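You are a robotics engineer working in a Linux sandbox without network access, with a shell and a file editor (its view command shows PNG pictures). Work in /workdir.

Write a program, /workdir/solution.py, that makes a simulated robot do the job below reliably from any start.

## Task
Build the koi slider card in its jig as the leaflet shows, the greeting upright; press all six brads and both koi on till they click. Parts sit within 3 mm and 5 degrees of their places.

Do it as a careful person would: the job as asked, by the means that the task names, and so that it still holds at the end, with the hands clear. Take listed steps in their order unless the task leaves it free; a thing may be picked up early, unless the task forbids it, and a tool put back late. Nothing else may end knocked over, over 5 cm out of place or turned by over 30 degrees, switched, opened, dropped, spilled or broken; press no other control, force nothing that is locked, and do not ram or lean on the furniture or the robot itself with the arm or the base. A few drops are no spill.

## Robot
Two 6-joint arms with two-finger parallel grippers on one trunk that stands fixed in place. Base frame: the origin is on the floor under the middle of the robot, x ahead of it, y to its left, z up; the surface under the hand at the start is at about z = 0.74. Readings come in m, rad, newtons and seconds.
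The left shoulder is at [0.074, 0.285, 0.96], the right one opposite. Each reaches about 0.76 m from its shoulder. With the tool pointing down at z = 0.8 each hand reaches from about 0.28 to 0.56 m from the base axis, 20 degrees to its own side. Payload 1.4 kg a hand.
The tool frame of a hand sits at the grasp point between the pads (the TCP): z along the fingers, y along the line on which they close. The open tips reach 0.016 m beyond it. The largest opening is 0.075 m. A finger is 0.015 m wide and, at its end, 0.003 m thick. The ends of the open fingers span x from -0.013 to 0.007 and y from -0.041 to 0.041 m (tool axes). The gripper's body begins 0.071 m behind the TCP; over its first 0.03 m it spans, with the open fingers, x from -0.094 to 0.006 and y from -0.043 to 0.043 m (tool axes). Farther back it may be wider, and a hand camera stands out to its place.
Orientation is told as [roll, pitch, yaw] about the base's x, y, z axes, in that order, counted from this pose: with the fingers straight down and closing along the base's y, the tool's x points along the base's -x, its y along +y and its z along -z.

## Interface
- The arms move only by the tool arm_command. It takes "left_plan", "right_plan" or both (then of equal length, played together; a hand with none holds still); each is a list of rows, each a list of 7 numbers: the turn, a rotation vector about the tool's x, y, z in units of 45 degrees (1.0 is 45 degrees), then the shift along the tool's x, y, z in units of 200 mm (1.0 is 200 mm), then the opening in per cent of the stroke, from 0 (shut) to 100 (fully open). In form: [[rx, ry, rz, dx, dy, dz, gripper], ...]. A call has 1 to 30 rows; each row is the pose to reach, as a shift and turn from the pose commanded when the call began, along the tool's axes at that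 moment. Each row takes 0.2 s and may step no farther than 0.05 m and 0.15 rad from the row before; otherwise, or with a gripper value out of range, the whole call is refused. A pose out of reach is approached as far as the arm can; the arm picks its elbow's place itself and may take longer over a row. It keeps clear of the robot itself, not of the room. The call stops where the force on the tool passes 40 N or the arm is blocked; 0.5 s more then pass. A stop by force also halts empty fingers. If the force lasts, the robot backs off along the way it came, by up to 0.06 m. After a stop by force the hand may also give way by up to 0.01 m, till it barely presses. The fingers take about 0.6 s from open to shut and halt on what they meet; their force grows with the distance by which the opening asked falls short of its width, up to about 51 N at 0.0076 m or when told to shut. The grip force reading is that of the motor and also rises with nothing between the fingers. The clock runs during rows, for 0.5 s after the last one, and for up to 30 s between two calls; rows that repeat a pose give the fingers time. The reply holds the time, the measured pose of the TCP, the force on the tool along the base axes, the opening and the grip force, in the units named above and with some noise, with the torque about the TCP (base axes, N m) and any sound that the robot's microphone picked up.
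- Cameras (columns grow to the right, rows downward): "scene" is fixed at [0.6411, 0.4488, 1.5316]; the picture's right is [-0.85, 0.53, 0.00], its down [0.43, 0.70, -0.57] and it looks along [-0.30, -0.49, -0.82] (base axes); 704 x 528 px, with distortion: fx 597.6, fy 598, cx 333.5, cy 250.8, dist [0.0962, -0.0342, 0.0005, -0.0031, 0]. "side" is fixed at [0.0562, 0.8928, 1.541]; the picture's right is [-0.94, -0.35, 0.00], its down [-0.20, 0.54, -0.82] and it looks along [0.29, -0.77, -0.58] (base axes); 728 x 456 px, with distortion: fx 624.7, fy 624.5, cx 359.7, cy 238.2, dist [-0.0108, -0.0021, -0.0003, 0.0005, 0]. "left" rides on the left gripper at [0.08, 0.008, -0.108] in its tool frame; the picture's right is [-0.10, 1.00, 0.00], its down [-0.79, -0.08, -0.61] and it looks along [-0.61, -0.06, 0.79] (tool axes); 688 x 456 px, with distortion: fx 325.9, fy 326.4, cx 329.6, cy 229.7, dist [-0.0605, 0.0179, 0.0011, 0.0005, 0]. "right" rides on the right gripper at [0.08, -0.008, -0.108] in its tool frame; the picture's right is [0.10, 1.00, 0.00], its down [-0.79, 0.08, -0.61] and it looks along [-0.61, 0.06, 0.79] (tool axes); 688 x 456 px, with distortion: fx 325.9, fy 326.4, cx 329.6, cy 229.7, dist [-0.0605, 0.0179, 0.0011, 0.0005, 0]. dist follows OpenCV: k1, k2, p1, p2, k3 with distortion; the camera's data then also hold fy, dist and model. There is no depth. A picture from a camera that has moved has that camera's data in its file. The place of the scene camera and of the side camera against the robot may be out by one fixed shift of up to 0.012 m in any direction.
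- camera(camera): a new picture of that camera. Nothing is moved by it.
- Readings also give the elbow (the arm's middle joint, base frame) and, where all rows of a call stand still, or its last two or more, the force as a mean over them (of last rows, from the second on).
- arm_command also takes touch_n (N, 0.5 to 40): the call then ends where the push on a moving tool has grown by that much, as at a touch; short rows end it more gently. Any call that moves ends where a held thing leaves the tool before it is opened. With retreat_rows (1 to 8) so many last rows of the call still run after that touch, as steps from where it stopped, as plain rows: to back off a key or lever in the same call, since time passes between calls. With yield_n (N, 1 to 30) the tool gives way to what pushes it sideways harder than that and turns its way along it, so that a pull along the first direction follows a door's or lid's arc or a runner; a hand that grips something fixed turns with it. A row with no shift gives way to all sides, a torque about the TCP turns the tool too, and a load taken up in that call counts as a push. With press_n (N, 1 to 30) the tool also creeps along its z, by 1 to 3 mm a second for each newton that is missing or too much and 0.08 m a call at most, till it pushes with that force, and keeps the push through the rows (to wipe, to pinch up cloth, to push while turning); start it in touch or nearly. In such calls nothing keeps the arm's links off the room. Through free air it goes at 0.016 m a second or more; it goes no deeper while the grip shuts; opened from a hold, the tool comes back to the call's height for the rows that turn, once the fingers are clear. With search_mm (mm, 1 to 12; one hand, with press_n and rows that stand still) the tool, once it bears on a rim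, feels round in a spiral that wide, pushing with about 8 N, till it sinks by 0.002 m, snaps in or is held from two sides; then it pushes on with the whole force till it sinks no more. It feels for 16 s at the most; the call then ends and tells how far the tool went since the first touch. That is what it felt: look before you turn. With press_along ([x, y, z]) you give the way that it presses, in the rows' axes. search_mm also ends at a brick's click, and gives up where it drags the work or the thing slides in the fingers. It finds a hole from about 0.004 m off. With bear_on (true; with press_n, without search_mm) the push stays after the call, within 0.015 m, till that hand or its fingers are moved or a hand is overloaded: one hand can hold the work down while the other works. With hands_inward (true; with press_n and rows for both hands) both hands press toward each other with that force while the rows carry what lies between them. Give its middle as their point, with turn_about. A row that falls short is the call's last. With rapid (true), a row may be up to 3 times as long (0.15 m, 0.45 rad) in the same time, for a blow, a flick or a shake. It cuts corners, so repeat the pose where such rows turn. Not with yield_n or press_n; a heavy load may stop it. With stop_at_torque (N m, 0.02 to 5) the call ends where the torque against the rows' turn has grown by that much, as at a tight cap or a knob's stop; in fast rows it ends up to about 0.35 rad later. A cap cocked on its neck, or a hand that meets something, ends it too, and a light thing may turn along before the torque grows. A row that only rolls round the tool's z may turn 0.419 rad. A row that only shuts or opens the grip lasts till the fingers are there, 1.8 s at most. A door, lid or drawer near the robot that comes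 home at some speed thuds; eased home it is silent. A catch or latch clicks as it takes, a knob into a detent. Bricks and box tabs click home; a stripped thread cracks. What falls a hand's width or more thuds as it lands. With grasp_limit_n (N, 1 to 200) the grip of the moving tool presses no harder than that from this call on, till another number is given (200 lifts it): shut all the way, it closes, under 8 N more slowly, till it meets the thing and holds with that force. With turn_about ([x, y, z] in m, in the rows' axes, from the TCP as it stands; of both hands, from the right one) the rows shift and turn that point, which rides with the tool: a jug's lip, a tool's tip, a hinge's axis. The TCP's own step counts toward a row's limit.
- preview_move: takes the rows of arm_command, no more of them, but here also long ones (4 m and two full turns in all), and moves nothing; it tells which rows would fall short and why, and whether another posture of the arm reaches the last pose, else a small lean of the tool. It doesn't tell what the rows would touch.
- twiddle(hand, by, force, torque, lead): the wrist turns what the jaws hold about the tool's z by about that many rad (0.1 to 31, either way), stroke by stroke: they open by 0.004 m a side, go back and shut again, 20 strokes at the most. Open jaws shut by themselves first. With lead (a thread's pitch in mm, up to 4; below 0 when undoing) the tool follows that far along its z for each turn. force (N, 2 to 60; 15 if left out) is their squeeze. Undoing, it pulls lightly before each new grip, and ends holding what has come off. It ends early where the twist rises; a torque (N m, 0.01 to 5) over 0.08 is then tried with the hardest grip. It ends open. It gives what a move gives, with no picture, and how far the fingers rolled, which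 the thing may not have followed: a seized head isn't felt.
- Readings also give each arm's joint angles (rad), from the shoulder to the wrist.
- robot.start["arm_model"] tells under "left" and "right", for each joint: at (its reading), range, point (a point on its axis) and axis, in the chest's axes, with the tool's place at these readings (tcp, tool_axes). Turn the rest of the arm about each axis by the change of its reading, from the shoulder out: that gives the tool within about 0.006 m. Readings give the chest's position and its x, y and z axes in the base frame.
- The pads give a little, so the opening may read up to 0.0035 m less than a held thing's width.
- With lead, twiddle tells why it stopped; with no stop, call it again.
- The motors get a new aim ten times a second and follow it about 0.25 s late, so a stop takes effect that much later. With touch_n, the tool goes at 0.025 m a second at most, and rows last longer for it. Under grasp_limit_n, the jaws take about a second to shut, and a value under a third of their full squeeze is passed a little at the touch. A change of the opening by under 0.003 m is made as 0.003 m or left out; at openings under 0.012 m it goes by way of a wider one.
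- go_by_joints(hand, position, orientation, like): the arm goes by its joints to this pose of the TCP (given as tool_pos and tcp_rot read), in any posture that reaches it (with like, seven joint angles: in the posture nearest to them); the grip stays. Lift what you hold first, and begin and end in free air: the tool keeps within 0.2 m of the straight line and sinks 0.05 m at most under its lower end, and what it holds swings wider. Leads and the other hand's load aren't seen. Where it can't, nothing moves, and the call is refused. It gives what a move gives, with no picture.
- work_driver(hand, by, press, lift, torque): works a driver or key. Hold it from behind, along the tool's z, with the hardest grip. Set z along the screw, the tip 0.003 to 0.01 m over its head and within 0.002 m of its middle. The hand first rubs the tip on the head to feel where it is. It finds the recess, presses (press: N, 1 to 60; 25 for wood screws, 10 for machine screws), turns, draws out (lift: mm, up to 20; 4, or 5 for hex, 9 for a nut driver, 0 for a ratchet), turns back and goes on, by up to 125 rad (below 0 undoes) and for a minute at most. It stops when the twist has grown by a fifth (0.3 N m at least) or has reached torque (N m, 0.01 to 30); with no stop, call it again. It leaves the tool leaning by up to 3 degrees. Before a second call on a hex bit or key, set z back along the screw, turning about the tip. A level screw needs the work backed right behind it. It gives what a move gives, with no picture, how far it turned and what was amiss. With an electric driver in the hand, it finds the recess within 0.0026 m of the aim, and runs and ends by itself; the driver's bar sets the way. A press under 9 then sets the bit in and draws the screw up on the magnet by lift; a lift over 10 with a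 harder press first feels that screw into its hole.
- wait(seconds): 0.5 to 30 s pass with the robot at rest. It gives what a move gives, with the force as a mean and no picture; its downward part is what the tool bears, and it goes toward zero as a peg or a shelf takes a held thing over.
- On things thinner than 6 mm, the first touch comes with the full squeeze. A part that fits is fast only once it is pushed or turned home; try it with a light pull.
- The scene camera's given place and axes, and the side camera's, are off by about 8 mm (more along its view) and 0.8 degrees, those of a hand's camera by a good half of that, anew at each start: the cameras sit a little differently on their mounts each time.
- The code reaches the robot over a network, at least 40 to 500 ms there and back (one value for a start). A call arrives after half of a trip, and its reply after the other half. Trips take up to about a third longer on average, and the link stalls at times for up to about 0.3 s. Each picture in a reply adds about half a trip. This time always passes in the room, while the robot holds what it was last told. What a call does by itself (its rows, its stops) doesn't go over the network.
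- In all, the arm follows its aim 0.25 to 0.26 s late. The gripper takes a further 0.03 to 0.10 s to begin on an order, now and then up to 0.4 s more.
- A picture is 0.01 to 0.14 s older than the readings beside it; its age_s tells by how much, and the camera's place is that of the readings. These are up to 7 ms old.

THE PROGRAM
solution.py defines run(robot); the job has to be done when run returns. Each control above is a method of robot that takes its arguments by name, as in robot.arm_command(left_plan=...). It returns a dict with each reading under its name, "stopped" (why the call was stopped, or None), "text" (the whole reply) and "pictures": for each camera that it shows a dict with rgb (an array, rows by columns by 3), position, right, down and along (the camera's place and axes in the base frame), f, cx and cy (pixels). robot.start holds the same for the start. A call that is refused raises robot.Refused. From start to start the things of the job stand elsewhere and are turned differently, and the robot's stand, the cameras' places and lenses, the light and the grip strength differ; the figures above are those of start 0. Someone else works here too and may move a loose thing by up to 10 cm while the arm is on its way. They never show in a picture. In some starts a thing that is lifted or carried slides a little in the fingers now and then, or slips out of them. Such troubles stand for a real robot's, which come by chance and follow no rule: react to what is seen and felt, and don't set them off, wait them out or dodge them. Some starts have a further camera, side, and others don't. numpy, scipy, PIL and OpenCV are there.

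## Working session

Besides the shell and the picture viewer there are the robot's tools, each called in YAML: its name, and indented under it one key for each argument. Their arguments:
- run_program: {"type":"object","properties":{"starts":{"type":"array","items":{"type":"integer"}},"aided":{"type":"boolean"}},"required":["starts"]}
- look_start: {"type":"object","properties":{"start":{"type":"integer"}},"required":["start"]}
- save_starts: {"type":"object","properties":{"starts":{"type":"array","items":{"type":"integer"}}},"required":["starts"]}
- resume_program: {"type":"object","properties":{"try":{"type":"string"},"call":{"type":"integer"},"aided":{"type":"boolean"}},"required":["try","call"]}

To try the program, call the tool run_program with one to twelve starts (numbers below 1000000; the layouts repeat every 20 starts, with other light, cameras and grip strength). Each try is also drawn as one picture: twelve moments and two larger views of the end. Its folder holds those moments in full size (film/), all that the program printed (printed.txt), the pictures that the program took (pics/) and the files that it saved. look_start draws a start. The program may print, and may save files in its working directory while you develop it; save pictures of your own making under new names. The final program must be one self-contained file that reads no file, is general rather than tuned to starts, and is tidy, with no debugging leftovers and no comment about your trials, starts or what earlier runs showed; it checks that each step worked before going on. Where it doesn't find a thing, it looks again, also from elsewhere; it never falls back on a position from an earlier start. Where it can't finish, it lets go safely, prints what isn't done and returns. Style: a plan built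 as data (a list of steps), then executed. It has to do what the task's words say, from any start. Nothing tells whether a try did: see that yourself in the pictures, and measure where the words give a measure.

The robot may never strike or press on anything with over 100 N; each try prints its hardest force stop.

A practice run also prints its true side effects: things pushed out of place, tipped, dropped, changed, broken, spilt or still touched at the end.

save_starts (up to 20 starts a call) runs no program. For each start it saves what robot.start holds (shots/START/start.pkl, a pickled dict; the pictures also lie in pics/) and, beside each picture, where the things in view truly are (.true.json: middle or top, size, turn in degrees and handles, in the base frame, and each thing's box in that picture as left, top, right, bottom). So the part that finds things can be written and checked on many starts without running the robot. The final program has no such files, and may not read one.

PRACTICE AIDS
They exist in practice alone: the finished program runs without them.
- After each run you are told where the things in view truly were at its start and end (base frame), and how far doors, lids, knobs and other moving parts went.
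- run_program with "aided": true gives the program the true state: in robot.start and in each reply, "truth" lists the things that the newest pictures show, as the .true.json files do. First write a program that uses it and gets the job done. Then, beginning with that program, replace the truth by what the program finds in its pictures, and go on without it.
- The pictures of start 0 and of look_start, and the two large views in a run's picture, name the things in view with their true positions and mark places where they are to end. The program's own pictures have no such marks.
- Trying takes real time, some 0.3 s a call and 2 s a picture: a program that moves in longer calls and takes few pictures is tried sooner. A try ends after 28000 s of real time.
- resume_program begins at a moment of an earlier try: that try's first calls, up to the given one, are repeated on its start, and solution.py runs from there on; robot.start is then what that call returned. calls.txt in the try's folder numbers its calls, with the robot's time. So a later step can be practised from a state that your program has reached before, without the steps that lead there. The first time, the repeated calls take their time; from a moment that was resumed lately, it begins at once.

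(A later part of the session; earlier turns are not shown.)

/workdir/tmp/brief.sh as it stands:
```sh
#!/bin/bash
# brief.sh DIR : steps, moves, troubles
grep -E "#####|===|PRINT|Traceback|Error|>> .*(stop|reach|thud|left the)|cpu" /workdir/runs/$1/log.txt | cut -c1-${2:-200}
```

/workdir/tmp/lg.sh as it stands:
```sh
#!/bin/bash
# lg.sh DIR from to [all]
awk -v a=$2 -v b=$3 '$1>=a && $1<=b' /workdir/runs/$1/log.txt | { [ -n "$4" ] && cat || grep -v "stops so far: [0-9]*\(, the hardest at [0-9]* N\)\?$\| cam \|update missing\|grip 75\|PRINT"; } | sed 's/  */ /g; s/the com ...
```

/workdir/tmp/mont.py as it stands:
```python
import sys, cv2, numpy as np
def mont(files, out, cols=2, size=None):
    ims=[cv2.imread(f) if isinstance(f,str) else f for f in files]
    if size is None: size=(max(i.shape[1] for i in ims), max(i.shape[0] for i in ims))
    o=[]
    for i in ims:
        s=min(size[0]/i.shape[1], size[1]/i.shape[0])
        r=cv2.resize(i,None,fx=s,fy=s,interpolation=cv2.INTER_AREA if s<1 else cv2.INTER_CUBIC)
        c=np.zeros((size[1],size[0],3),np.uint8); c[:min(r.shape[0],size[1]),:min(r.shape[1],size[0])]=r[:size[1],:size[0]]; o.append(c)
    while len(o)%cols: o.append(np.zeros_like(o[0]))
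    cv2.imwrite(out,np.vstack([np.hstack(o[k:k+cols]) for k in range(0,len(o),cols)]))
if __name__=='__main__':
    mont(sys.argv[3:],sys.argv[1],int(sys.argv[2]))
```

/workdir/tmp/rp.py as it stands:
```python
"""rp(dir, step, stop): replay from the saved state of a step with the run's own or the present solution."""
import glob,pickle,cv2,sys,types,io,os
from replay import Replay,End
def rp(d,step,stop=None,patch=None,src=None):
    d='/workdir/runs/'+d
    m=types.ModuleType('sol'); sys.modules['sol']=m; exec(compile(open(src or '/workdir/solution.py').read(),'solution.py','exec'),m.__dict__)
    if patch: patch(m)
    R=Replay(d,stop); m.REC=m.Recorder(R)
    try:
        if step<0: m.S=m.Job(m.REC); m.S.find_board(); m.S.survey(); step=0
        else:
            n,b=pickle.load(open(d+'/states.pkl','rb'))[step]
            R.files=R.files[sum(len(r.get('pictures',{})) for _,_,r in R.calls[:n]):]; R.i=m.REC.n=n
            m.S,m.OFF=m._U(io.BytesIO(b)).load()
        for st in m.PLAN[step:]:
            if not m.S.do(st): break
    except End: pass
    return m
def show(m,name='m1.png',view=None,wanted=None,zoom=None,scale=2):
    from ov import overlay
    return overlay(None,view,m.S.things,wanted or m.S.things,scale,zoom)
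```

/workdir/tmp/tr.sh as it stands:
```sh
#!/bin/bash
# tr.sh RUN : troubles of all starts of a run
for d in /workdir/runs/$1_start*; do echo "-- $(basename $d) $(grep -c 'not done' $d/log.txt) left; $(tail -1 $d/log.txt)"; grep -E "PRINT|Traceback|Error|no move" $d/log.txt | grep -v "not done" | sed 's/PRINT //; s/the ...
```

run_program:
  starts: [108,110,112,113,114,115,116,117,118,119,100,102]
  aided: true

```text
start 108: the program ran to its end; ended at 2365 s after 1364 calls; force stops 0; side effects: none; picture: runs/031_start108/film.png
truly, at the start (base frame, m): black spacer strip middle [0.609, -0.25, 0.761], turned -90.0 degrees; black spacer strip middle [0.561, -0.25, 0.761], turned -90.0 degrees; black spacer strip middle [0.513, -0.25, 0.761], turned -90.0 degrees; mint green inked band middle [0.522, 0.24, 0.76], turned -90.0 degrees; teal inked band middle [0.447, 0.24, 0.76], turned -90.0 degrees; blue inked band middle [0.597, 0.24, 0.76], turned -90.0 degrees; greeting banner middle [0.377, 0.24, 0.76], turned -90.0 degrees; lily pad middle [0.377, -0.195, 0.76], turned -90.0 degrees; white slider middle [0.42, 0.035, 0.755], turned -90.0 degrees; lily pad middle [0.377, -0.295, 0.76], turned -90.0 degrees; white slider middle [0.435, 0.082, 0.755], turned 39.0 degrees; orange koi middle [0.447, -0.192, 0.761], turned -90.0 degrees; orange koi middle [0.447, -0.292, 0.761], turned -90.0 degrees; gold brad middle [0.372, 0.009, 0.754], turned 165.0 degrees; gold brad middle [0.34, 0.217, 0.754], turned -29.0 degrees; gold brad middle [0.331, -0.104, 0.754], turned 149.0 degrees
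truly, at the end (base frame, m): black spacer strip middle [0.492, -0.005, 0.754], turned -90.0 degrees; black spacer strip middle [0.581, -0.004, 0.754], turned -90.0 degrees; black spacer strip middle [0.537, -0.004, 0.754], turned -90.0 degrees; mint green inked band middle [0.58, -0.004, 0.757], turned -90.0 degrees; teal inked band middle [0.537, -0.004, 0.757], turned -90.0 degrees; blue inked band middle [0.492, -0.005, 0.757], turned -90.0 degrees; greeting banner middle [0.492, -0.005, 0.76], turned -90.0 degrees; lily pad middle [0.58, 0.069, 0.76], turned -89.0 degrees; white slider middle [0.558, -0.003, 0.758], turned -117.0 degrees; lily pad middle [0.58, -0.079, 0.76], turned -90.0 degrees; white slider middle [0.514, -0.003, 0.758], turned 8.0 degrees; orange koi middle [0.558, -0.001, 0.764], turned -90.0 degrees; orange koi middle [0.514, 0.0, 0.764], turned -91.0 degrees; gold brad middle [0.581, 0.069, 0.768], turned 30.0 degrees; gold brad middle [0.537, 0.069, 0.765], turned 180.0 degrees; gold brad middle [0.537, -0.079, 0.765], turned 28.0 degrees

start 110: the program ran to its end; ended at 1560 s after 837 calls; force stops 1, the hardest at 40 N; side effects: none; picture: runs/031_start110/film.png
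truly, at the start (base frame, m): black spacer strip middle [0.609, -0.15, 0.761], turned -90.0 degrees; black spacer strip middle [0.561, -0.15, 0.761], turned -90.0 degrees; black spacer strip middle [0.513, -0.15, 0.761], turned -90.0 degrees; mint green inked band middle [0.522, 0.34, 0.76], turned -90.0 degrees; teal inked band middle [0.447, 0.34, 0.76], turned -90.0 degrees; blue inked band middle [0.597, 0.34, 0.76], turned -90.0 degrees; greeting banner middle [0.377, 0.34, 0.76], turned -90.0 degrees; lily pad middle [0.377, -0.095, 0.76], turned -90.0 degrees; white slider middle [0.471, 0.217, 0.755], turned 87.0 degrees; lily pad middle [0.377, -0.195, 0.76], turned -90.0 degrees; white slider middle [0.424, 0.2, 0.755], turned 141.0 degrees; orange koi middle [0.447, -0.092, 0.761], turned -90.0 degrees; orange koi middle [0.447, -0.192, 0.761], turned -90.0 degrees; gold brad middle [0.312, 0.013, 0.745], turned 26.0 degrees; gold brad middle [0.441, 0.015, 0.754], turned 126.0 degrees; gold brad middle [0.328, 0.3, 0.754], turned 139.0 degrees
truly, at the end (base frame, m): black spacer strip middle [0.494, 0.096, 0.754], turned -90.0 degrees; black spacer strip middle [0.537, 0.096, 0.754], turned -90.0 degrees; black spacer strip middle [0.582, 0.096, 0.754], turned -90.0 degrees; mint green inked band middle [0.581, 0.095, 0.757], turned -90.0 degrees; teal inked band middle [0.537, 0.096, 0.757], turned -90.0 degrees; blue inked band middle [0.494, 0.095, 0.757], turned -90.0 degrees; greeting banner middle [0.494, 0.095, 0.76], turned -90.0 degrees; lily pad middle [0.581, 0.17, 0.76], turned -90.0 degrees; white slider middle [0.559, 0.095, 0.758], turned 117.0 degrees; lily pad middle [0.581, 0.022, 0.76], turned -90.0 degrees; white slider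 middle [0.516, 0.094, 0.758], turned -129.0 degrees; orange koi middle [0.447, -0.093, 0.761], turned -90.0 degrees; orange koi middle [0.447, -0.193, 0.761], turned -90.0 degrees; gold brad middle [0.538, 0.021, 0.765], turned -5.0 degrees; gold brad middle [0.582, 0.169, 0.768], turned 127.0 degrees; gold brad middle [0.538, 0.169, 0.765], turned -130.0 degrees

start 112: the program ran to its end; ended at 1228 s after 691 calls; force stops 0; side effects: none; picture: runs/031_start112/film.png
truly, at the start (base frame, m): black spacer strip middle [0.559, -0.2, 0.761], turned -90.0 degrees; black spacer strip middle [0.511, -0.2, 0.761], turned -90.0 degrees; black spacer strip middle [0.463, -0.2, 0.761], turned -90.0 degrees; mint green inked band middle [0.472, 0.29, 0.76], turned -90.0 degrees; teal inked band middle [0.397, 0.29, 0.76], turned -90.0 degrees; blue inked band middle [0.547, 0.29, 0.76], turned -90.0 degrees; greeting banner middle [0.327, 0.29, 0.76], turned -90.0 degrees; lily pad middle [0.327, -0.145, 0.76], turned -90.0 degrees; white slider middle [0.391, 0.158, 0.755], turned 1.0 degrees; lily pad middle [0.327, -0.245, 0.76], turned -90.0 degrees; white slider middle [0.371, 0.117, 0.755], turned 75.0 degrees; orange koi middle [0.397, -0.142, 0.761], turned -90.0 degrees; orange koi middle [0.397, -0.242, 0.761], turned -90.0 degrees; gold brad middle [0.295, -0.015, 0.754], turned -146.0 degrees; gold brad middle [0.266, -0.169, 0.745], turned 38.0 degrees; gold brad middle [0.282, -0.063, 0.754], turned 31.0 degrees
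truly, at the end (base frame, m): black spacer strip middle [0.442, 0.044, 0.754], turned -90.0 degrees; black spacer strip middle [0.53, 0.045, 0.754], turned -90.0 degrees; black spacer strip middle [0.486, 0.044, 0.754], turned -90.0 degrees; mint green inked band middle [0.531, 0.045, 0.757], turned -90.0 degrees; teal inked band middle [0.486, 0.044, 0.757], turned -90.0 degrees; blue inked band middle [0.443, 0.044, 0.757], turned -90.0 degrees; greeting banner middle [0.443, 0.045, 0.76], turned -90.0 degrees; lily pad middle [0.531, 0.118, 0.76], turned -90.0 degrees; white slider middle [0.465, 0.044, 0.758], turned -59.0 degrees; lily pad middle [0.531, -0.03, 0.76], turned -90.0 degrees; white slider middle [0.508, 0.044, 0.758], turned -30.0 degrees; orange koi middle [0.397, -0.142, 0.761], turned -90.0 degrees; orange koi middle [0.397, -0.242, 0.761], turned -90.0 degrees; gold brad middle [0.531, 0.119, 0.768], turned 156.0 degrees; gold brad middle [0.487, -0.029, 0.765], turned 114.0 degrees; gold brad middle [0.531, -0.029, 0.768], turned 1.0 degrees

start 113: the program ran to its end; ended at 1270 s after 865 calls; force stops 0; side effects: none; picture: runs/031_start113/film.png
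truly, at the start (base frame, m): black spacer strip middle [0.559, -0.1, 0.761], turned -90.0 degrees; black spacer strip middle [0.511, -0.1, 0.761], turned -90.0 degrees; black spacer strip middle [0.463, -0.1, 0.761], turned -90.0 degrees; mint green inked band middle [0.472, 0.39, 0.76], turned -90.0 degrees; teal inked band middle [0.397, 0.39, 0.76], turned -90.0 degrees; blue inked band middle [0.547, 0.39, 0.76], turned -90.0 degrees; greeting banner middle [0.327, 0.39, 0.76], turned -90.0 degrees; lily pad middle [0.327, -0.045, 0.76], turned -90.0 degrees; white slider middle [0.37, 0.185, 0.755], turned -90.0 degrees; lily pad middle [0.327, -0.145, 0.76], turned -90.0 degrees; white slider middle [0.375, 0.236, 0.755], turned 152.0 degrees; orange koi middle [0.397, -0.042, 0.761], turned -90.0 degrees; orange koi middle [0.397, -0.142, 0.761], turned -90.0 degrees; gold brad middle [0.6, 0.329, 0.745], turned 76.0 degrees; gold brad middle [0.311, 0.035, 0.754], turned -46.0 degrees; gold brad middle [0.358, -0.085, 0.754], turned 173.0 degrees
truly, at the end (base frame, m): black spacer strip middle [0.443, 0.146, 0.754], turned -90.0 degrees; black spacer strip middle [0.487, 0.145, 0.754], turned -90.0 degrees; black spacer strip middle [0.531, 0.145, 0.754], turned -90.0 degrees; mint green inked band middle [0.531, 0.145, 0.757], turned -90.0 degrees; teal inked band middle [0.487, 0.146, 0.757], turned -90.0 degrees; blue inked band middle [0.443, 0.144, 0.757], turned -90.0 degrees; greeting banner middle [0.442, 0.145, 0.76], turned -90.0 degrees; lily pad middle [0.53, 0.219, 0.76], turned -91.0 degrees; white slider middle [0.509, 0.147, 0.758], turned -30.0 degrees; lily pad middle [0.531, 0.072, 0.76], turned -90.0 degrees; white slider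 middle [0.466, 0.146, 0.758], turned 153.0 degrees; orange koi middle [0.509, 0.149, 0.764], turned -90.0 degrees; orange koi middle [0.466, 0.149, 0.764], turned -90.0 degrees; gold brad middle [0.442, 0.219, 0.768], turned 60.0 degrees; gold brad middle [0.53, 0.071, 0.768], turned -136.0 degrees; gold brad middle [0.486, 0.219, 0.765], turned 128.0 degrees

start 114: the program ran to its end; ended at 1555 s after 888 calls; force stops 0; side effects: none; picture: runs/031_start114/film.png
truly, at the start (base frame, m): black spacer strip middle [0.509, -0.3, 0.761], turned -90.0 degrees; black spacer strip middle [0.461, -0.3, 0.761], turned -90.0 degrees; black spacer strip middle [0.413, -0.3, 0.761], turned -90.0 degrees; mint green inked band middle [0.422, 0.19, 0.76], turned -90.0 degrees; teal inked band middle [0.347, 0.19, 0.76], turned -90.0 degrees; blue inked band middle [0.497, 0.19, 0.76], turned -90.0 degrees; greeting banner middle [0.277, 0.19, 0.76], turned -90.0 degrees; lily pad middle [0.277, -0.245, 0.76], turned -90.0 degrees; white slider middle [0.336, 0.022, 0.755], turned -60.0 degrees; lily pad middle [0.277, -0.345, 0.76], turned -90.0 degrees; white slider middle [0.32, -0.095, 0.755], turned -90.0 degrees; orange koi middle [0.347, -0.242, 0.761], turned -90.0 degrees; orange koi middle [0.347, -0.342, 0.761], turned -90.0 degrees; gold brad middle [0.205, 0.003, 0.745], turned 17.0 degrees; gold brad middle [0.229, -0.061, 0.754], turned -74.0 degrees; gold brad middle [0.33, -0.179, 0.754], turned 6.0 degrees
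truly, at the end (base frame, m): black spacer strip middle [0.394, -0.054, 0.754], turned -90.0 degrees; black spacer strip middle [0.482, -0.055, 0.754], turned -90.0 degrees; black spacer strip middle [0.438, -0.054, 0.754], turned -90.0 degrees; mint green inked band middle [0.482, -0.055, 0.757], turned -90.0 degrees; teal inked band middle [0.438, -0.054, 0.757], turned -90.0 degrees; blue inked band middle [0.393, -0.054, 0.757], turned -90.0 degrees; greeting banner middle [0.393, -0.054, 0.76], turned -90.0 degrees; lily pad middle [0.482, 0.019, 0.76], turned -91.0 degrees; white slider middle [0.461, -0.054, 0.758], turned -121.0 degrees; lily pad middle [0.481, -0.129, 0.76], turned -90.0 degrees; white slider middle [0.417, -0.053, 0.758], turned -105.0 degrees; orange koi middle [0.461, -0.052, 0.764], turned -91.0 degrees; orange koi middle [0.417, -0.051, 0.764], turned -91.0 degrees; gold brad middle [0.394, -0.129, 0.768], turned 30.0 degrees; gold brad middle [0.438, 0.019, 0.765], turned 16.0 degrees; gold brad middle [0.482, -0.129, 0.768], turned 7.0 degrees

start 115: the program ran to its end; ended at 1308 s after 894 calls; force stops 0; side effects: none; picture: runs/031_start115/film.png
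truly, at the start (base frame, m): black spacer strip middle [0.509, -0.3, 0.761], turned -90.0 degrees; black spacer strip middle [0.461, -0.3, 0.761], turned -90.0 degrees; black spacer strip middle [0.413, -0.3, 0.761], turned -90.0 degrees; mint green inked band middle [0.422, 0.19, 0.76], turned -90.0 degrees; teal inked band middle [0.347, 0.19, 0.76], turned -90.0 degrees; blue inked band middle [0.497, 0.19, 0.76], turned -90.0 degrees; greeting banner middle [0.277, 0.19, 0.76], turned -90.0 degrees; lily pad middle [0.277, -0.245, 0.76], turned -90.0 degrees; white slider middle [0.334, 0.027, 0.755], turned -177.0 degrees; lily pad middle [0.277, -0.345, 0.76], turned -90.0 degrees; white slider middle [0.337, -0.072, 0.755], turned 94.0 degrees; orange koi middle [0.347, -0.242, 0.761], turned -90.0 degrees; orange koi middle [0.347, -0.342, 0.761], turned -90.0 degrees; gold brad middle [0.306, 0.064, 0.754], turned 4.0 degrees; gold brad middle [0.3, -0.014, 0.754], turned 149.0 degrees; gold brad middle [0.211, -0.046, 0.747], turned 91.0 degrees
truly, at the end (base frame, m): black spacer strip middle [0.393, -0.054, 0.754], turned -90.0 degrees; black spacer strip middle [0.482, -0.054, 0.754], turned -90.0 degrees; black spacer strip middle [0.438, -0.054, 0.754], turned -90.0 degrees; mint green inked band middle [0.481, -0.054, 0.757], turned -90.0 degrees; teal inked band middle [0.438, -0.054, 0.757], turned -90.0 degrees; blue inked band middle [0.393, -0.054, 0.757], turned -90.0 degrees; greeting banner middle [0.393, -0.054, 0.76], turned -90.0 degrees; lily pad middle [0.481, 0.02, 0.76], turned -91.0 degrees; white slider middle [0.418, -0.054, 0.758], turned 169.0 degrees; lily pad middle [0.482, -0.128, 0.76], turned -86.0 degrees; white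 slider middle [0.459, -0.054, 0.758], turned 79.0 degrees; orange koi middle [0.459, -0.051, 0.764], turned -91.0 degrees; orange koi middle [0.418, -0.052, 0.764], turned -90.0 degrees; gold brad middle [0.481, 0.019, 0.768], turned 110.0 degrees; gold brad middle [0.437, 0.019, 0.765], turned 59.0 degrees; gold brad middle [0.393, -0.129, 0.768], turned -44.0 degrees

start 116: the program ran to its end; ended at 1394 s after 880 calls; force stops 0; side effects: none; picture: runs/031_start116/film.png
truly, at the start (base frame, m): black spacer strip middle [0.609, -0.2, 0.761], turned -90.0 degrees; black spacer strip middle [0.561, -0.2, 0.761], turned -90.0 degrees; black spacer strip middle [0.513, -0.2, 0.761], turned -90.0 degrees; mint green inked band middle [0.522, 0.29, 0.76], turned -90.0 degrees; teal inked band middle [0.447, 0.29, 0.76], turned -90.0 degrees; blue inked band middle [0.597, 0.29, 0.76], turned -90.0 degrees; greeting banner middle [0.377, 0.29, 0.76], turned -90.0 degrees; lily pad middle [0.377, -0.145, 0.76], turned -90.0 degrees; white slider middle [0.431, 0.137, 0.755], turned 4.0 degrees; lily pad middle [0.377, -0.245, 0.76], turned -90.0 degrees; white slider middle [0.42, 0.005, 0.755], turned -90.0 degrees; orange koi middle [0.447, -0.142, 0.761], turned -90.0 degrees; orange koi middle [0.447, -0.242, 0.761], turned -90.0 degrees; gold brad middle [0.382, 0.008, 0.754], turned 173.0 degrees; gold brad middle [0.428, -0.06, 0.754], turned -146.0 degrees; gold brad middle [0.599, -0.081, 0.754], turned 172.0 degrees
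truly, at the end (base frame, m): black spacer strip middle [0.492, 0.045, 0.754], turned -90.0 degrees; black spacer strip middle [0.58, 0.044, 0.754], turned -90.0 degrees; black spacer strip middle [0.537, 0.044, 0.754], turned -90.0 degrees; mint green inked band middle [0.58, 0.044, 0.757], turned -90.0 degrees; teal inked band middle [0.537, 0.045, 0.757], turned -90.0 degrees; blue inked band middle [0.492, 0.044, 0.757], turned -90.0 degrees; greeting banner middle [0.492, 0.044, 0.76], turned -90.0 degrees; lily pad middle [0.581, 0.118, 0.76], turned -91.0 degrees; white slider middle [0.559, 0.044, 0.758], turned 47.0 degrees; lily pad middle [0.58, -0.029, 0.76], turned -92.0 degrees; white slider middle [0.516, 0.045, 0.758], turned -151.0 degrees; orange koi middle [0.559, 0.046, 0.764], turned -92.0 degrees; orange koi middle [0.516, 0.047, 0.764], turned -87.0 degrees; gold brad middle [0.537, 0.119, 0.765], turned 98.0 degrees; gold brad middle [0.537, -0.029, 0.765], turned -145.0 degrees; gold brad middle [0.581, -0.029, 0.768], turned -171.0 degrees

start 117: the program ran to its end; ended at 1987 s after 1203 calls; force stops 0; side effects: none; picture: runs/031_start117/film.png
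truly, at the start (base frame, m): black spacer strip middle [0.559, -0.1, 0.761], turned -90.0 degrees; black spacer strip middle [0.511, -0.1, 0.761], turned -90.0 degrees; black spacer strip middle [0.463, -0.1, 0.761], turned -90.0 degrees; mint green inked band middle [0.472, 0.39, 0.76], turned -90.0 degrees; teal inked band middle [0.397, 0.39, 0.76], turned -90.0 degrees; blue inked band middle [0.547, 0.39, 0.76], turned -90.0 degrees; greeting banner middle [0.327, 0.39, 0.76], turned -90.0 degrees; lily pad middle [0.327, -0.045, 0.76], turned -90.0 degrees; white slider middle [0.377, 0.259, 0.755], turned 159.0 degrees; lily pad middle [0.327, -0.145, 0.76], turned -90.0 degrees; white slider middle [0.38, 0.2, 0.755], turned 20.0 degrees; orange koi middle [0.397, -0.042, 0.761], turned -90.0 degrees; orange koi middle [0.397, -0.142, 0.761], turned -90.0 degrees; gold brad middle [0.265, 0.445, 0.745], turned 126.0 degrees; gold brad middle [0.6, 0.134, 0.745], turned 14.0 degrees; gold brad middle [0.263, 0.292, 0.745], turned 45.0 degrees
truly, at the end (base frame, m): black spacer strip middle [0.442, 0.146, 0.754], turned -90.0 degrees; black spacer strip middle [0.487, 0.145, 0.754], turned -90.0 degrees; black spacer strip middle [0.531, 0.145, 0.754], turned -90.0 degrees; mint green inked band middle [0.53, 0.145, 0.757], turned -90.0 degrees; teal inked band middle [0.487, 0.145, 0.757], turned -90.0 degrees; blue inked band middle [0.442, 0.144, 0.757], turned -90.0 degrees; greeting banner middle [0.442, 0.144, 0.76], turned -90.0 degrees; lily pad middle [0.531, 0.219, 0.76], turned -90.0 degrees; white slider middle [0.51, 0.146, 0.758], turned 96.0 degrees; lily pad middle [0.531, 0.071, 0.76], turned -91.0 degrees; white slider middle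 [0.466, 0.146, 0.758], turned 10.0 degrees; orange koi middle [0.51, 0.148, 0.764], turned -90.0 degrees; orange koi middle [0.466, 0.148, 0.764], turned -83.0 degrees; gold brad middle [0.443, 0.071, 0.768], turned 96.0 degrees; gold brad middle [0.486, 0.219, 0.765], turned -1.0 degrees; gold brad middle [0.531, 0.071, 0.768], turned -90.0 degrees

start 118: the program ran to its end; ended at 1592 s after 880 calls; force stops 0; side effects: none; picture: runs/031_start118/film.png
truly, at the start (base frame, m): black spacer strip middle [0.509, -0.3, 0.761], turned -90.0 degrees; black spacer strip middle [0.461, -0.3, 0.761], turned -90.0 degrees; black spacer strip middle [0.413, -0.3, 0.761], turned -90.0 degrees; mint green inked band middle [0.422, 0.19, 0.76], turned -90.0 degrees; teal inked band middle [0.347, 0.19, 0.76], turned -90.0 degrees; blue inked band middle [0.497, 0.19, 0.76], turned -90.0 degrees; greeting banner middle [0.277, 0.19, 0.76], turned -90.0 degrees; lily pad middle [0.277, -0.245, 0.76], turned -90.0 degrees; white slider middle [0.33, 0.044, 0.755], turned -132.0 degrees; lily pad middle [0.277, -0.345, 0.76], turned -90.0 degrees; white slider middle [0.32, -0.095, 0.755], turned -90.0 degrees; orange koi middle [0.347, -0.242, 0.761], turned -90.0 degrees; orange koi middle [0.347, -0.342, 0.761], turned -90.0 degrees; gold brad middle [0.235, 0.224, 0.754], turned 127.0 degrees; gold brad middle [0.219, 0.107, 0.748], turned 111.0 degrees; gold brad middle [0.278, -0.07, 0.754], turned 76.0 degrees
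truly, at the end (base frame, m): black spacer strip middle [0.393, -0.056, 0.754], turned -90.0 degrees; black spacer strip middle [0.481, -0.055, 0.754], turned -90.0 degrees; black spacer strip middle [0.437, -0.055, 0.754], turned -90.0 degrees; mint green inked band middle [0.481, -0.056, 0.757], turned -90.0 degrees; teal inked band middle [0.438, -0.056, 0.757], turned -90.0 degrees; blue inked band middle [0.393, -0.056, 0.757], turned -90.0 degrees; greeting banner middle [0.393, -0.056, 0.76], turned -90.0 degrees; lily pad middle [0.481, 0.018, 0.76], turned -90.0 degrees; white slider middle [0.415, -0.055, 0.758], turned -149.0 degrees; lily pad middle [0.481, -0.128, 0.76], turned -91.0 degrees; white slider middle [0.46, -0.055, 0.758], turned -150.0 degrees; orange koi middle [0.46, -0.052, 0.764], turned -91.0 degrees; orange koi middle [0.416, -0.052, 0.764], turned -93.0 degrees; gold brad middle [0.393, 0.019, 0.768], turned 80.0 degrees; gold brad middle [0.393, -0.129, 0.768], turned 166.0 degrees; gold brad middle [0.437, 0.019, 0.765], turned -30.0 degrees

start 119: the program ran to its end; ended at 1365 s after 902 calls; force stops 0; side effects: none; picture: runs/031_start119/film.png
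truly, at the start (base frame, m): black spacer strip middle [0.559, -0.15, 0.761], turned -90.0 degrees; black spacer strip middle [0.511, -0.15, 0.761], turned -90.0 degrees; black spacer strip middle [0.463, -0.15, 0.761], turned -90.0 degrees; mint green inked band middle [0.472, 0.34, 0.76], turned -90.0 degrees; teal inked band middle [0.397, 0.34, 0.76], turned -90.0 degrees; blue inked band middle [0.547, 0.34, 0.76], turned -90.0 degrees; greeting banner middle [0.327, 0.34, 0.76], turned -90.0 degrees; lily pad middle [0.327, -0.095, 0.76], turned -90.0 degrees; white slider middle [0.378, 0.154, 0.755], turned 34.0 degrees; lily pad middle [0.327, -0.195, 0.76], turned -90.0 degrees; white slider middle [0.392, 0.201, 0.755], turned -176.0 degrees; orange koi middle [0.397, -0.092, 0.761], turned -90.0 degrees; orange koi middle [0.397, -0.192, 0.761], turned -90.0 degrees; gold brad middle [0.284, 0.241, 0.754], turned -124.0 degrees; gold brad middle [0.256, 0.092, 0.745], turned -47.0 degrees; gold brad middle [0.58, 0.048, 0.754], turned -46.0 degrees
truly, at the end (base frame, m): black spacer strip middle [0.487, 0.096, 0.754], turned -90.0 degrees; black spacer strip middle [0.53, 0.096, 0.754], turned -90.0 degrees; mint green inked band middle [0.53, 0.096, 0.757], turned -90.0 degrees; teal inked band middle [0.487, 0.095, 0.757], turned -90.0 degrees; blue inked band middle [0.442, 0.095, 0.757], turned -90.0 degrees; greeting banner middle [0.442, 0.095, 0.76], turned -90.0 degrees; lily pad middle [0.53, 0.17, 0.76], turned -90.0 degrees; white slider middle [0.508, 0.096, 0.758], turned -56.0 degrees; lily pad middle [0.53, 0.022, 0.76], turned -90.0 degrees; white slider middle [0.466, 0.094, 0.758], turned -173.0 degrees; orange koi middle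 [0.508, 0.098, 0.764], turned -89.0 degrees; orange koi middle [0.466, 0.097, 0.764], turned -85.0 degrees; gold brad middle [0.486, 0.169, 0.765], turned -124.0 degrees; gold brad middle [0.442, 0.021, 0.768], turned 137.0 degrees; gold brad middle [0.442, 0.169, 0.768], turned -32.0 degrees; gold brad middle [0.53, 0.169, 0.768], turned 43.0 degrees

start 100: the program ran to its end; ended at 1407 s after 917 calls; force stops 0; side effects: none; picture: runs/031_start100/film.png
truly, at the start (base frame, m): black spacer strip middle [0.559, -0.3, 0.761], turned -90.0 degrees; black spacer strip middle [0.511, -0.3, 0.761], turned -90.0 degrees; black spacer strip middle [0.463, -0.3, 0.761], turned -90.0 degrees; mint green inked band middle [0.472, 0.19, 0.76], turned -90.0 degrees; teal inked band middle [0.397, 0.19, 0.76], turned -90.0 degrees; blue inked band middle [0.547, 0.19, 0.76], turned -90.0 degrees; greeting banner middle [0.327, 0.19, 0.76], turned -90.0 degrees; lily pad middle [0.327, -0.245, 0.76], turned -90.0 degrees; white slider middle [0.383, -0.036, 0.755], turned -130.0 degrees; lily pad middle [0.327, -0.345, 0.76], turned -90.0 degrees; white slider middle [0.382, 0.015, 0.755], turned 57.0 degrees; orange koi middle [0.397, -0.242, 0.761], turned -90.0 degrees; orange koi middle [0.397, -0.342, 0.761], turned -90.0 degrees; gold brad middle [0.39, -0.174, 0.754], turned -125.0 degrees; gold brad middle [0.598, 0.04, 0.745], turned -145.0 degrees; gold brad middle [0.313, -0.137, 0.754], turned -117.0 degrees
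truly, at the end (base frame, m): black spacer strip middle [0.443, -0.055, 0.754], turned -90.0 degrees; black spacer strip middle [0.532, -0.054, 0.754], turned -90.0 degrees; black spacer strip middle [0.488, -0.055, 0.754], turned -90.0 degrees; mint green inked band middle [0.532, -0.054, 0.757], turned -90.0 degrees; teal inked band middle [0.488, -0.056, 0.757], turned -90.0 degrees; blue inked band middle [0.443, -0.056, 0.757], turned -90.0 degrees; greeting banner middle [0.444, -0.056, 0.76], turned -90.0 degrees; lily pad middle [0.532, 0.019, 0.76], turned -90.0 degrees; white slider middle [0.51, -0.053, 0.758], turned 120.0 degrees; lily pad middle [0.532, -0.129, 0.76], turned -90.0 degrees; white slider middle [0.466, -0.055, 0.758], turned -17.0 degrees; orange koi middle [0.51, -0.051, 0.764], turned -91.0 degrees; orange koi middle [0.466, -0.053, 0.764], turned -91.0 degrees; gold brad middle [0.487, 0.019, 0.765], turned -171.0 degrees; gold brad middle [0.443, 0.019, 0.768], turned 140.0 degrees; gold brad middle [0.531, 0.019, 0.768], turned -86.0 degrees

start 102: the program ran to its end; ended at 1205 s after 675 calls; force stops 0; side effects: none; picture: runs/031_start102/film.png
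truly, at the start (base frame, m): black spacer strip middle [0.459, -0.3, 0.761], turned -90.0 degrees; black spacer strip middle [0.411, -0.3, 0.761], turned -90.0 degrees; black spacer strip middle [0.363, -0.3, 0.761], turned -90.0 degrees; mint green inked band middle [0.372, 0.19, 0.76], turned -90.0 degrees; teal inked band middle [0.297, 0.19, 0.76], turned -90.0 degrees; blue inked band middle [0.447, 0.19, 0.76], turned -90.0 degrees; greeting banner middle [0.227, 0.19, 0.76], turned -90.0 degrees; lily pad middle [0.227, -0.245, 0.76], turned -90.0 degrees; white slider middle [0.27, 0.017, 0.755], turned 124.0 degrees; lily pad middle [0.227, -0.345, 0.76], turned -90.0 degrees; white slider middle [0.27, -0.095, 0.755], turned -90.0 degrees; orange koi middle [0.297, -0.242, 0.761], turned -90.0 degrees; orange koi middle [0.297, -0.342, 0.761], turned -90.0 degrees; gold brad middle [0.169, -0.03, 0.745], turned -104.0 degrees; gold brad middle [0.182, -0.296, 0.754], turned -109.0 degrees; gold brad middle [0.221, -0.101, 0.754], turned 60.0 degrees
truly, at the end (base frame, m): black spacer strip middle [0.343, -0.054, 0.754], turned -90.0 degrees; black spacer strip middle [0.432, -0.055, 0.754], turned -90.0 degrees; black spacer strip middle [0.386, -0.054, 0.754], turned -90.0 degrees; mint green inked band middle [0.431, -0.055, 0.757], turned -90.0 degrees; teal inked band middle [0.386, -0.055, 0.757], turned -90.0 degrees; blue inked band middle [0.343, -0.055, 0.757], turned -90.0 degrees; greeting banner middle [0.342, -0.055, 0.76], turned -90.0 degrees; lily pad middle [0.431, 0.018, 0.76], turned -89.0 degrees; white slider middle [0.409, -0.054, 0.758], turned 95.0 degrees; lily pad middle [0.431, -0.13, 0.76], turned -90.0 degrees;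 white slider middle [0.364, -0.055, 0.758], turned -79.0 degrees; orange koi middle [0.297, -0.241, 0.761], turned -90.0 degrees; orange koi middle [0.297, -0.343, 0.761], turned -90.0 degrees; gold brad middle [0.169, -0.03, 0.745], turned -104.0 degrees; gold brad middle [0.343, 0.019, 0.768], turned 29.0 degrees; gold brad middle [0.431, 0.019, 0.768], turned 105.0 degrees
```

```bash
cd /workdir/tmp; ./tr.sh 031 150 12
```

```text
-- 031_start100 0 left; 917 cpu 189 real 1445
613 brad on the near left pin: the brad is not where it was
721 brad on the near right pin: something is in the way beside the brad
-- 031_start102 3 left; 675 cpu 296 real 1443
669 === no move brad
-- 031_start108 0 left; 1364 cpu 197 real 2499
673 brad on the near right pin: the brad is not where it was
879 koi on the near slider: the koi does not click
1074 koi on the near slider: the koi does not go on
1209 koi on the near slider: the koi does not click
-- 031_start110 3 left; 837 cpu 329 real 1680
708 brad on the near right pin: the brad is not where it was
711 brad on the near right pin: the right arm  2 (right hand): the force on the tool passed its limit at 40 N (the readings are from after the stop); 
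726 brad on the near right pin: the brad is not where it was
-- 031_start112 4 left; 691 cpu 537 real 1731
595 brad on the middle right pin: something is in the way beside the brad
685 === no move brad
-- 031_start113 0 left; 865 cpu 143 real 1386
-- 031_start114 0 left; 888 cpu 117 real 1557
-- 031_start115 0 left; 894 cpu 137 real 1365
659 brad on the near right pin: something is in the way beside the brad
-- 031_start116 0 left; 880 cpu 155 real 1581
-- 031_start117 0 left; 1203 cpu 234 real 2104
 48 strip on the far pins: the strip is not where it was
187 slider in the far lane: the slider is not where it was
518 brad on the far right pin: the brad is not where it was
585 brad on the middle left pin: something is in the way beside the brad
597 brad on the middle left pin: the brad is not where it was
636 brad on the middle left pin: something is in the way beside the brad
697 brad on the middle right pin: something is in the way beside the brad
1000 koi on the near slider: the koi is not where it was
1070 koi on the near slider: the koi does not click
-- 031_start118 0 left; 880 cpu 173 real 1619
588 brad on the middle right pin: the brad is not where it was
-- 031_start119 0 left; 902 cpu 141 real 1484
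```

```bash
cd /workdir/tmp; ./lg.sh 031_start110 690 840 | cut -c1-200
```

```text
697 lower left 0.5 calls 14 miss [-1.5 -0.4 -0.5 -2.9 6.6 1.1] lag 12.4 Fz 3.1
698 grip 0 width 12.8 force 54.0
699 press 10 F [0.4, 0.7, 8.9] tool [-50.1 68.2 26.5 0.4 -40.1 44.8] w 12.8
700 >> heard: snap | stops so far: 1 | stopped in row 7 (right hand): the arm was blocked; 
701 press 0 F [-1.9, -1.6, 1.6] tool [-48.7 69.1 29.9 0 -40.7 45.2] w 12.8
702 grip 18.8 width 18.7 force 0.0
706 ##### step 16 brad on the near right pin
706 === brad right at [120.7 -89.2 -9 0 0 0] RELAY cost 1.83 grip [113.6 -93.3 8.9 0 -40 30] seat [-140 -245 0 0 0 0] release [-147.1 -249.1 17.9 0 -4
708 fit brad seen 61 sup 0.00 [120.7 -89.2 -9 0 0 0] mv [0 0 0 0 0 0] 
711 >> stops so far: 2, the hardest at 40 N | stopped in row 2 (right hand): the force on the tool passed its limit at 40 N (the readings are from aft
716 === brad left at [17.5 52.9 10 0 0 0] final cost 0.40 grip [16 50.4 28.6 0 10 -120] seat [-44 -74 13 0 0 -165] release [-43.2 -71.2 31.6 0 10 75] 
724 === brad left at [17.5 52.9 10 0 0 0] final cost 0.30 grip [16 50.4 28.6 0 10 -120] seat [-44 -74 13 0 0 -165] release [-43.2 -71.2 31.6 0 10 75] 
726 fit brad seen 59 sup 0.00 [17.5 52.9 10 0 0 0] mv [0 0 0 0 0 0] T [-16.5 21.1 0.8] y-130 t0
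735 === brad left at [-64.5 55.3 10 0 0 0] final cost 0.39 grip [-67.5 57 29.1 0 -20 -30] seat [-44 -74 13 0 0 0] release [-47.1 -72.2 32.1 0 -20 -30]
741 === brad left at [-64.5 55.3 10 0 0 0] final cost 0.39 grip [-67.5 57 29.1 0 -20 -30] seat [-44 -74 13 0 0 0] release [-47.1 -72.2 32.1 0 -20 -30]
743 fit brad seen 62 sup 0.00 [-64.5 55.3 10 0 0 0] mv [0 0 0 0 0 0] 
753 === brad right at [20.1 -87.3 10 0 0 0] final cost 1.15 grip [20.1 -92.5 28.5 0 20 -90] seat [-44 -74 13 0 0 15] release [-42.7 -79 31.5 0 20 -75]
760 === brad right at [20.1 -87.3 10 0 0 0] final cost 1.15 grip [20.1 -92.5 28.5 0 20 -90] seat [-44 -74 13 0 0 15] release [-42.7 -79 31.5 0 20 -75]
764 fit brad seen 59 sup 0.00 [20.1 -87.3 10 0 0 0] mv [0 0 0 0 0 0] T [-19.1 13.3 0.8] y-5 t0
775 === brad right at [120.6 -90.2 -9 0 0 0] RELAY cost 1.85 grip [113.5 -94.3 8.9 0 -40 30] seat [-140 -245 0 0 0 0] release [-147.1 -249.1 17.9 0 -4
777 fit brad seen 61 sup 0.11 [121.4 -90.6 -8.8 0 0 0] mv [0.8 -0.4 0.2 0 0 0] 
780 === brad left at [68 138.9 0 0 0 0] final cost 0.57 grip [66 146 17.9 0 30 105] seat [-44 -74 13 0 0 -30] release [-42.1 -66.9 30.9 0 30 75] 2.8s
789 === brad left at [68 138.9 0 0 0 0] final cost 0.48 grip [66 146 17.9 0 30 105] seat [-44 -74 13 0 0 120] release [-49.2 -79.2 30.9 0 30 -135] 2.6
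791 fit brad seen 44 sup 0.00 [68 138.9 0 0 0 0] mv [0 0 0 0 0 0] 
800 === brad right at [119.6 -90.6 -9 0 0 0] RELAY cost 2.85 grip [112.5 -94.7 8.9 0 -40 30] seat [-140 35 0 0 0 15] release [-145.8 29.2 17.9 0 -40 4
800 === brad right at [119.6 -90.6 -9 0 0 0] RELAY cost 2.85 grip [112.5 -94.7 8.9 0 -40 30] seat [-140 35 0 0 0 15] release [-145.8 29.2 17.9 0 -40 4
804 fit brad seen 61 sup 0.00 [119.6 -90.6 -9 0 0 0] mv [0 0 0 0 0 0] 
807 === brad right at [59.4 -62 10 0 0 0] RELAY cost 3.75 grip [52.3 -66.1 30.7 0 -40 30] seat [-140 -245 0 0 0 0] release [-147.1 -249.1 20.7 0 -40 3
812 === brad left at [-52.2 53.9 13 0 0 0] final cost 0.31 grip [-52.2 53 31.2 0 0 -90] seat [-44 -74 13 0 0 165] release [-43.8 -73.2 31.2 0 0 75] 2.
816 fit brad seen 63 sup 0.00 [-52.2 53.9 13 0 0 0] mv [0 0 0 0 0 0] 
824 === brad right at [30.4 -82.4 13 0 0 0] final cost 1.15 grip [23.2 -86.5 30.9 0 -40 30] seat [-44 -74 13 0 0 0] release [-51.1 -78.1 30.9 0 -40 30
831 === brad right at [30.4 -82.4 13 0 0 0] final cost 1.15 grip [23.2 -86.5 30.9 0 -40 30] seat [-44 -74 13 0 0 0] release [-51.1 -78.1 30.9 0 -40 30
835 fit brad seen 32 sup 0.00 [30.4 -82.4 13 0 0 0] mv [0 0 0 0 0 0] 
837 cpu 329 real 1680
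```

```bash
cd /workdir/tmp; grep -E "known brad" ../runs/031_start110/log.txt | cut -c1-120; ./brief.sh 031_start110 170 | grep -i brad; cat vw.py
```

```text
 44    known brad [-209.3 205.5 0 0 0 0] 0 TRUE-est [0.3 -0.5 -0.2] y139 t0
 44    known brad [120.7 -89.2 -9 0 0 0] 0 
 44    known brad [-95.9 -80.6 0 0 0 0] 0 TRUE-est [-0.1 0.6 -0.2] y126 t0
 44    known brad [-224.9 -81.8 -9 0 0 0] 0 TRUE-est [-0.1 -0.2 -0.2] y26 t0
 44    known brad [-137.3 -143.8 0 0 0 0] 0 
 44    known brad [-111.9 -343.9 0 0 0 0] 0 
490 ##### step 11 brad on the far left pin
490 === brad left at [-95.9 -80.6 0 0 0 0] final cost 0.44 grip [-99.3 -79.7 19.1 0 -20 -15] seat [44 74 13 0 0 0] release [40.6 74.9 32.1 0 -20 -15] 4.2s
536 ##### step 12 brad on the far right pin
536 === brad left at [-137.3 -143.8 0 0 0 0] final cost 0.74 grip [-141.5 -139.6 18.8 0 -30 -45] seat [44 -74 13 0 0 15] release [38.9 -71 31.8 0 -30 -30] 7.0s
577 ##### step 13 brad on the middle left pin
577 === brad left at [-209.3 205.5 0 0 0 0] final cost 0.20 grip [-208.4 205.3 18.2 0 0 -15] seat [0 74 10 0 0 90] release [0.2 74.8 28.2 0 0 75] 1.5s
620 ##### step 14 brad on the middle right pin
620 === brad left at [-224.9 -81.8 -9 0 0 0] final cost 0.58 grip [-228.5 -81.8 10.1 0 -20 0] seat [0 -74 10 0 0 -30] release [-3.1 -72.2 29.1 0 -20 -30] 4.0s
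659 ##### step 15 brad on the near left pin
659 === brad right at [-111.9 -343.9 0 0 0 0] final cost 1.33 grip [-120.1 -343.9 17.9 0 -40 0] seat [-44 74 13 0 0 45] release [-49.8 68.2 30.9 0 -40 45] 10.1s
706 ##### step 16 brad on the near right pin
706 === brad right at [120.7 -89.2 -9 0 0 0] RELAY cost 1.83 grip [113.6 -93.3 8.9 0 -40 30] seat [-140 -245 0 0 0 0] release [-147.1 -249.1 17.9 0 -40 30] 17.7s
708 PRINT brad on the near right pin: the brad is not where it was
711 PRINT brad on the near right pin: the right arm was stopped (stopped in row 2 (right hand): the force on the tool passed its limit at 40 N (the readings are from afte
716 === brad left at [17.5 52.9 10 0 0 0] final cost 0.40 grip [16 50.4 28.6 0 10 -120] seat [-44 -74 13 0 0 -165] release [-43.2 -71.2 31.6 0 10 75] 2.5s
724 === brad left at [17.5 52.9 10 0 0 0] final cost 0.30 grip [16 50.4 28.6 0 10 -120] seat [-44 -74 13 0 0 -165] release [-43.2 -71.2 31.6 0 10 75] 2.2s
726 PRINT brad on the near right pin: the brad is not where it was
735 === brad left at [-64.5 55.3 10 0 0 0] final cost 0.39 grip [-67.5 57 29.1 0 -20 -30] seat [-44 -74 13 0 0 0] release [-47.1 -72.2 32.1 0 -20 -30] 2.5s
741 === brad left at [-64.5 55.3 10 0 0 0] final cost 0.39 grip [-67.5 57 29.1 0 -20 -30] seat [-44 -74 13 0 0 0] release [-47.1 -72.2 32.1 0 -20 -30] 2.5s
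743 PRINT brad on the near right pin: the brad is not where it was
753 === brad right at [20.1 -87.3 10 0 0 0] final cost 1.15 grip [20.1 -92.5 28.5 0 20 -90] seat [-44 -74 13 0 0 15] release [-42.7 -79 31.5 0 20 -75] 6.5s
760 === brad right at [20.1 -87.3 10 0 0 0] final cost 1.15 grip [20.1 -92.5 28.5 0 20 -90] seat [-44 -74 13 0 0 15] release [-42.7 -79 31.5 0 20 -75] 6.0s
764 PRINT brad on the near right pin: the brad is not where it was
775 === brad right at [120.6 -90.2 -9 0 0 0] RELAY cost 1.85 grip [113.5 -94.3 8.9 0 -40 30] seat [-140 -245 0 0 0 0] release [-147.1 -249.1 17.9 0 -40 30] 16.1s
777 PRINT brad on the near right pin: the brad is not where it was
780 === brad left at [68 138.9 0 0 0 0] final cost 0.57 grip [66 146 17.9 0 30 105] seat [-44 -74 13 0 0 -30] release [-42.1 -66.9 30.9 0 30 75] 2.8s
789 === brad left at [68 138.9 0 0 0 0] final cost 0.48 grip [66 146 17.9 0 30 105] seat [-44 -74 13 0 0 120] release [-49.2 -79.2 30.9 0 30 -135] 2.6s
791 PRINT brad on the near right pin: the brad is not where it was
800 === brad right at [119.6 -90.6 -9 0 0 0] RELAY cost 2.85 grip [112.5 -94.7 8.9 0 -40 30] seat [-140 35 0 0 0 15] release [-145.8 29.2 17.9 0 -40 45] 28.0s
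800 === brad right at [119.6 -90.6 -9 0 0 0] RELAY cost 2.85 grip [112.5 -94.7 8.9 0 -40 30] seat [-140 35 0 0 0 15] release [-145.8 29.2 17.9 0 -40 45] 26.3s
804 PRINT brad on the near right pin: the brad is not where it was
807 === brad right at [59.4 -62 10 0 0 0] RELAY cost 3.75 grip [52.3 -66.1 30.7 0 -40 30] seat [-140 -245 0 0 0 0] release [-147.1 -249.1 20.7 0 -40 30] 22.7s
812 === brad left at [-52.2 53.9 13 0 0 0] final cost 0.31 grip [-52.2 53 31.2 0 0 -90] seat [-44 -74 13 0 0 165] release [-43.8 -73.2 31.2 0 0 75] 2.0s
816 PRINT brad on the near right pin: the brad is not where it was
824 === brad right at [30.4 -82.4 13 0 0 0] final cost 1.15 grip [23.2 -86.5 30.9 0 -40 30] seat [-44 -74 13 0 0 0] release [-51.1 -78.1 30.9 0 -40 30] 10.0s
831 === brad right at [30.4 -82.4 13 0 0 0] final cost 1.15 grip [23.2 -86.5 30.9 0 -40 30] seat [-44 -74 13 0 0 0] release [-51.1 -78.1 30.9 0 -40 30] 13.5s
835 PRINT brad on the near right pin: the brad is not where it was
837 PRINT not done: brad on the near right pin
"""vw.py DIR step calls [crop radius px] : overlays of looks as they stand at the next call"""
from rp import *
import numpy as np
from ov import overlay
from mont import mont
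d,step,calls=sys.argv[1],int(sys.argv[2]),eval(sys.argv[3]); R=int(sys.argv[4]) if len(sys.argv)>4 else 0; out={}
def patch(m):
    op=m.Arm.picture; state={}
    def pic(self):
        v=op(self); state.update(v=v,n=m.REC.n,a=self); return v
    m.Arm.picture=pic; og=m.Recorder.__getattr__
    def ga(s,name):
        if state.get('n') in calls and state['n'] not in out:
            im=overlay(m,state['v'],m.S.things,None,max(1,200//R) if R else 1,(m.put(state['a'].tool,(0,0,14)),R) if R else None); cv2.putText(im,str(state['n']),(5,20),0,0.7,(0,255,255),2); out[state['n']]=im
        return og(s,name)
    m.Recorder.__getattr__=ga
m=rp(d,step,max(calls)+1,patch,src=None if os.environ.get('NEW') else f'/workdir/runs/{d}/solution.py'); mont([out[c] for c in calls if c in out],'m1.png',3 if R else 2)
if os.environ.get('LOG'): print('\n'.join(l for l in m.LOG if int(l.split()[0]) in calls))
```

```bash
cd /workdir/tmp; ./lg.sh 031_start110 706 716 a | cut -c1-170; OMP_NUM_THREADS=1 python3 vw.py 031_start110 16 '[708,710,713,715]'
```

```text
706 >> stops so far: 1
706 grip 75 width 75.1 force 0.2
706 ##### step 16 brad on the near right pin
706 === brad right at [120.7 -89.2 -9 0 0 0] RELAY cost 1.83 grip [113.6 -93.3 8.9 0 -40 30] seat [-140 -245 0 0 0 0] release [-147.1 -249.1 17.9 0 -4
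707 >> stops so far: 1
708 fit brad seen 61 sup 0.00 [120.7 -89.2 -9 0 0 0] mv [0 0 0 0 0 0] 
708 update missing ['brad']
708 PRINT brad on the near right pin: the brad is not where it was
709 >> stops so far: 1
709 grip 75 width 75.1 force 0.1
710 >> stops so far: 1
710 grip 75 width 75.1 force 0.2
711 >> stops so far: 2, the hardest at 40 N | stopped in row 2 (right hand): the force on the tool passed its limit at 40 N (the readings are from aft
711 PRINT brad on the near right pin: the right arm was stopped (stopped in row 2 (right hand): the force on the tool passed its limit at 40 N (the re
712 >> stops so far: 2, the hardest at 40 N
713 >> stops so far: 2, the hardest at 40 N
714 >> stops so far: 2, the hardest at 40 N
715 >> stops so far: 2, the hardest at 40 N
716 update missing ['koi']
716 === brad left at [17.5 52.9 10 0 0 0] final cost 0.40 grip [16 50.4 28.6 0 10 -120] seat [-44 -74 13 0 0 -165] release [-43.2 -71.2 31.6 0 10 75] 
```

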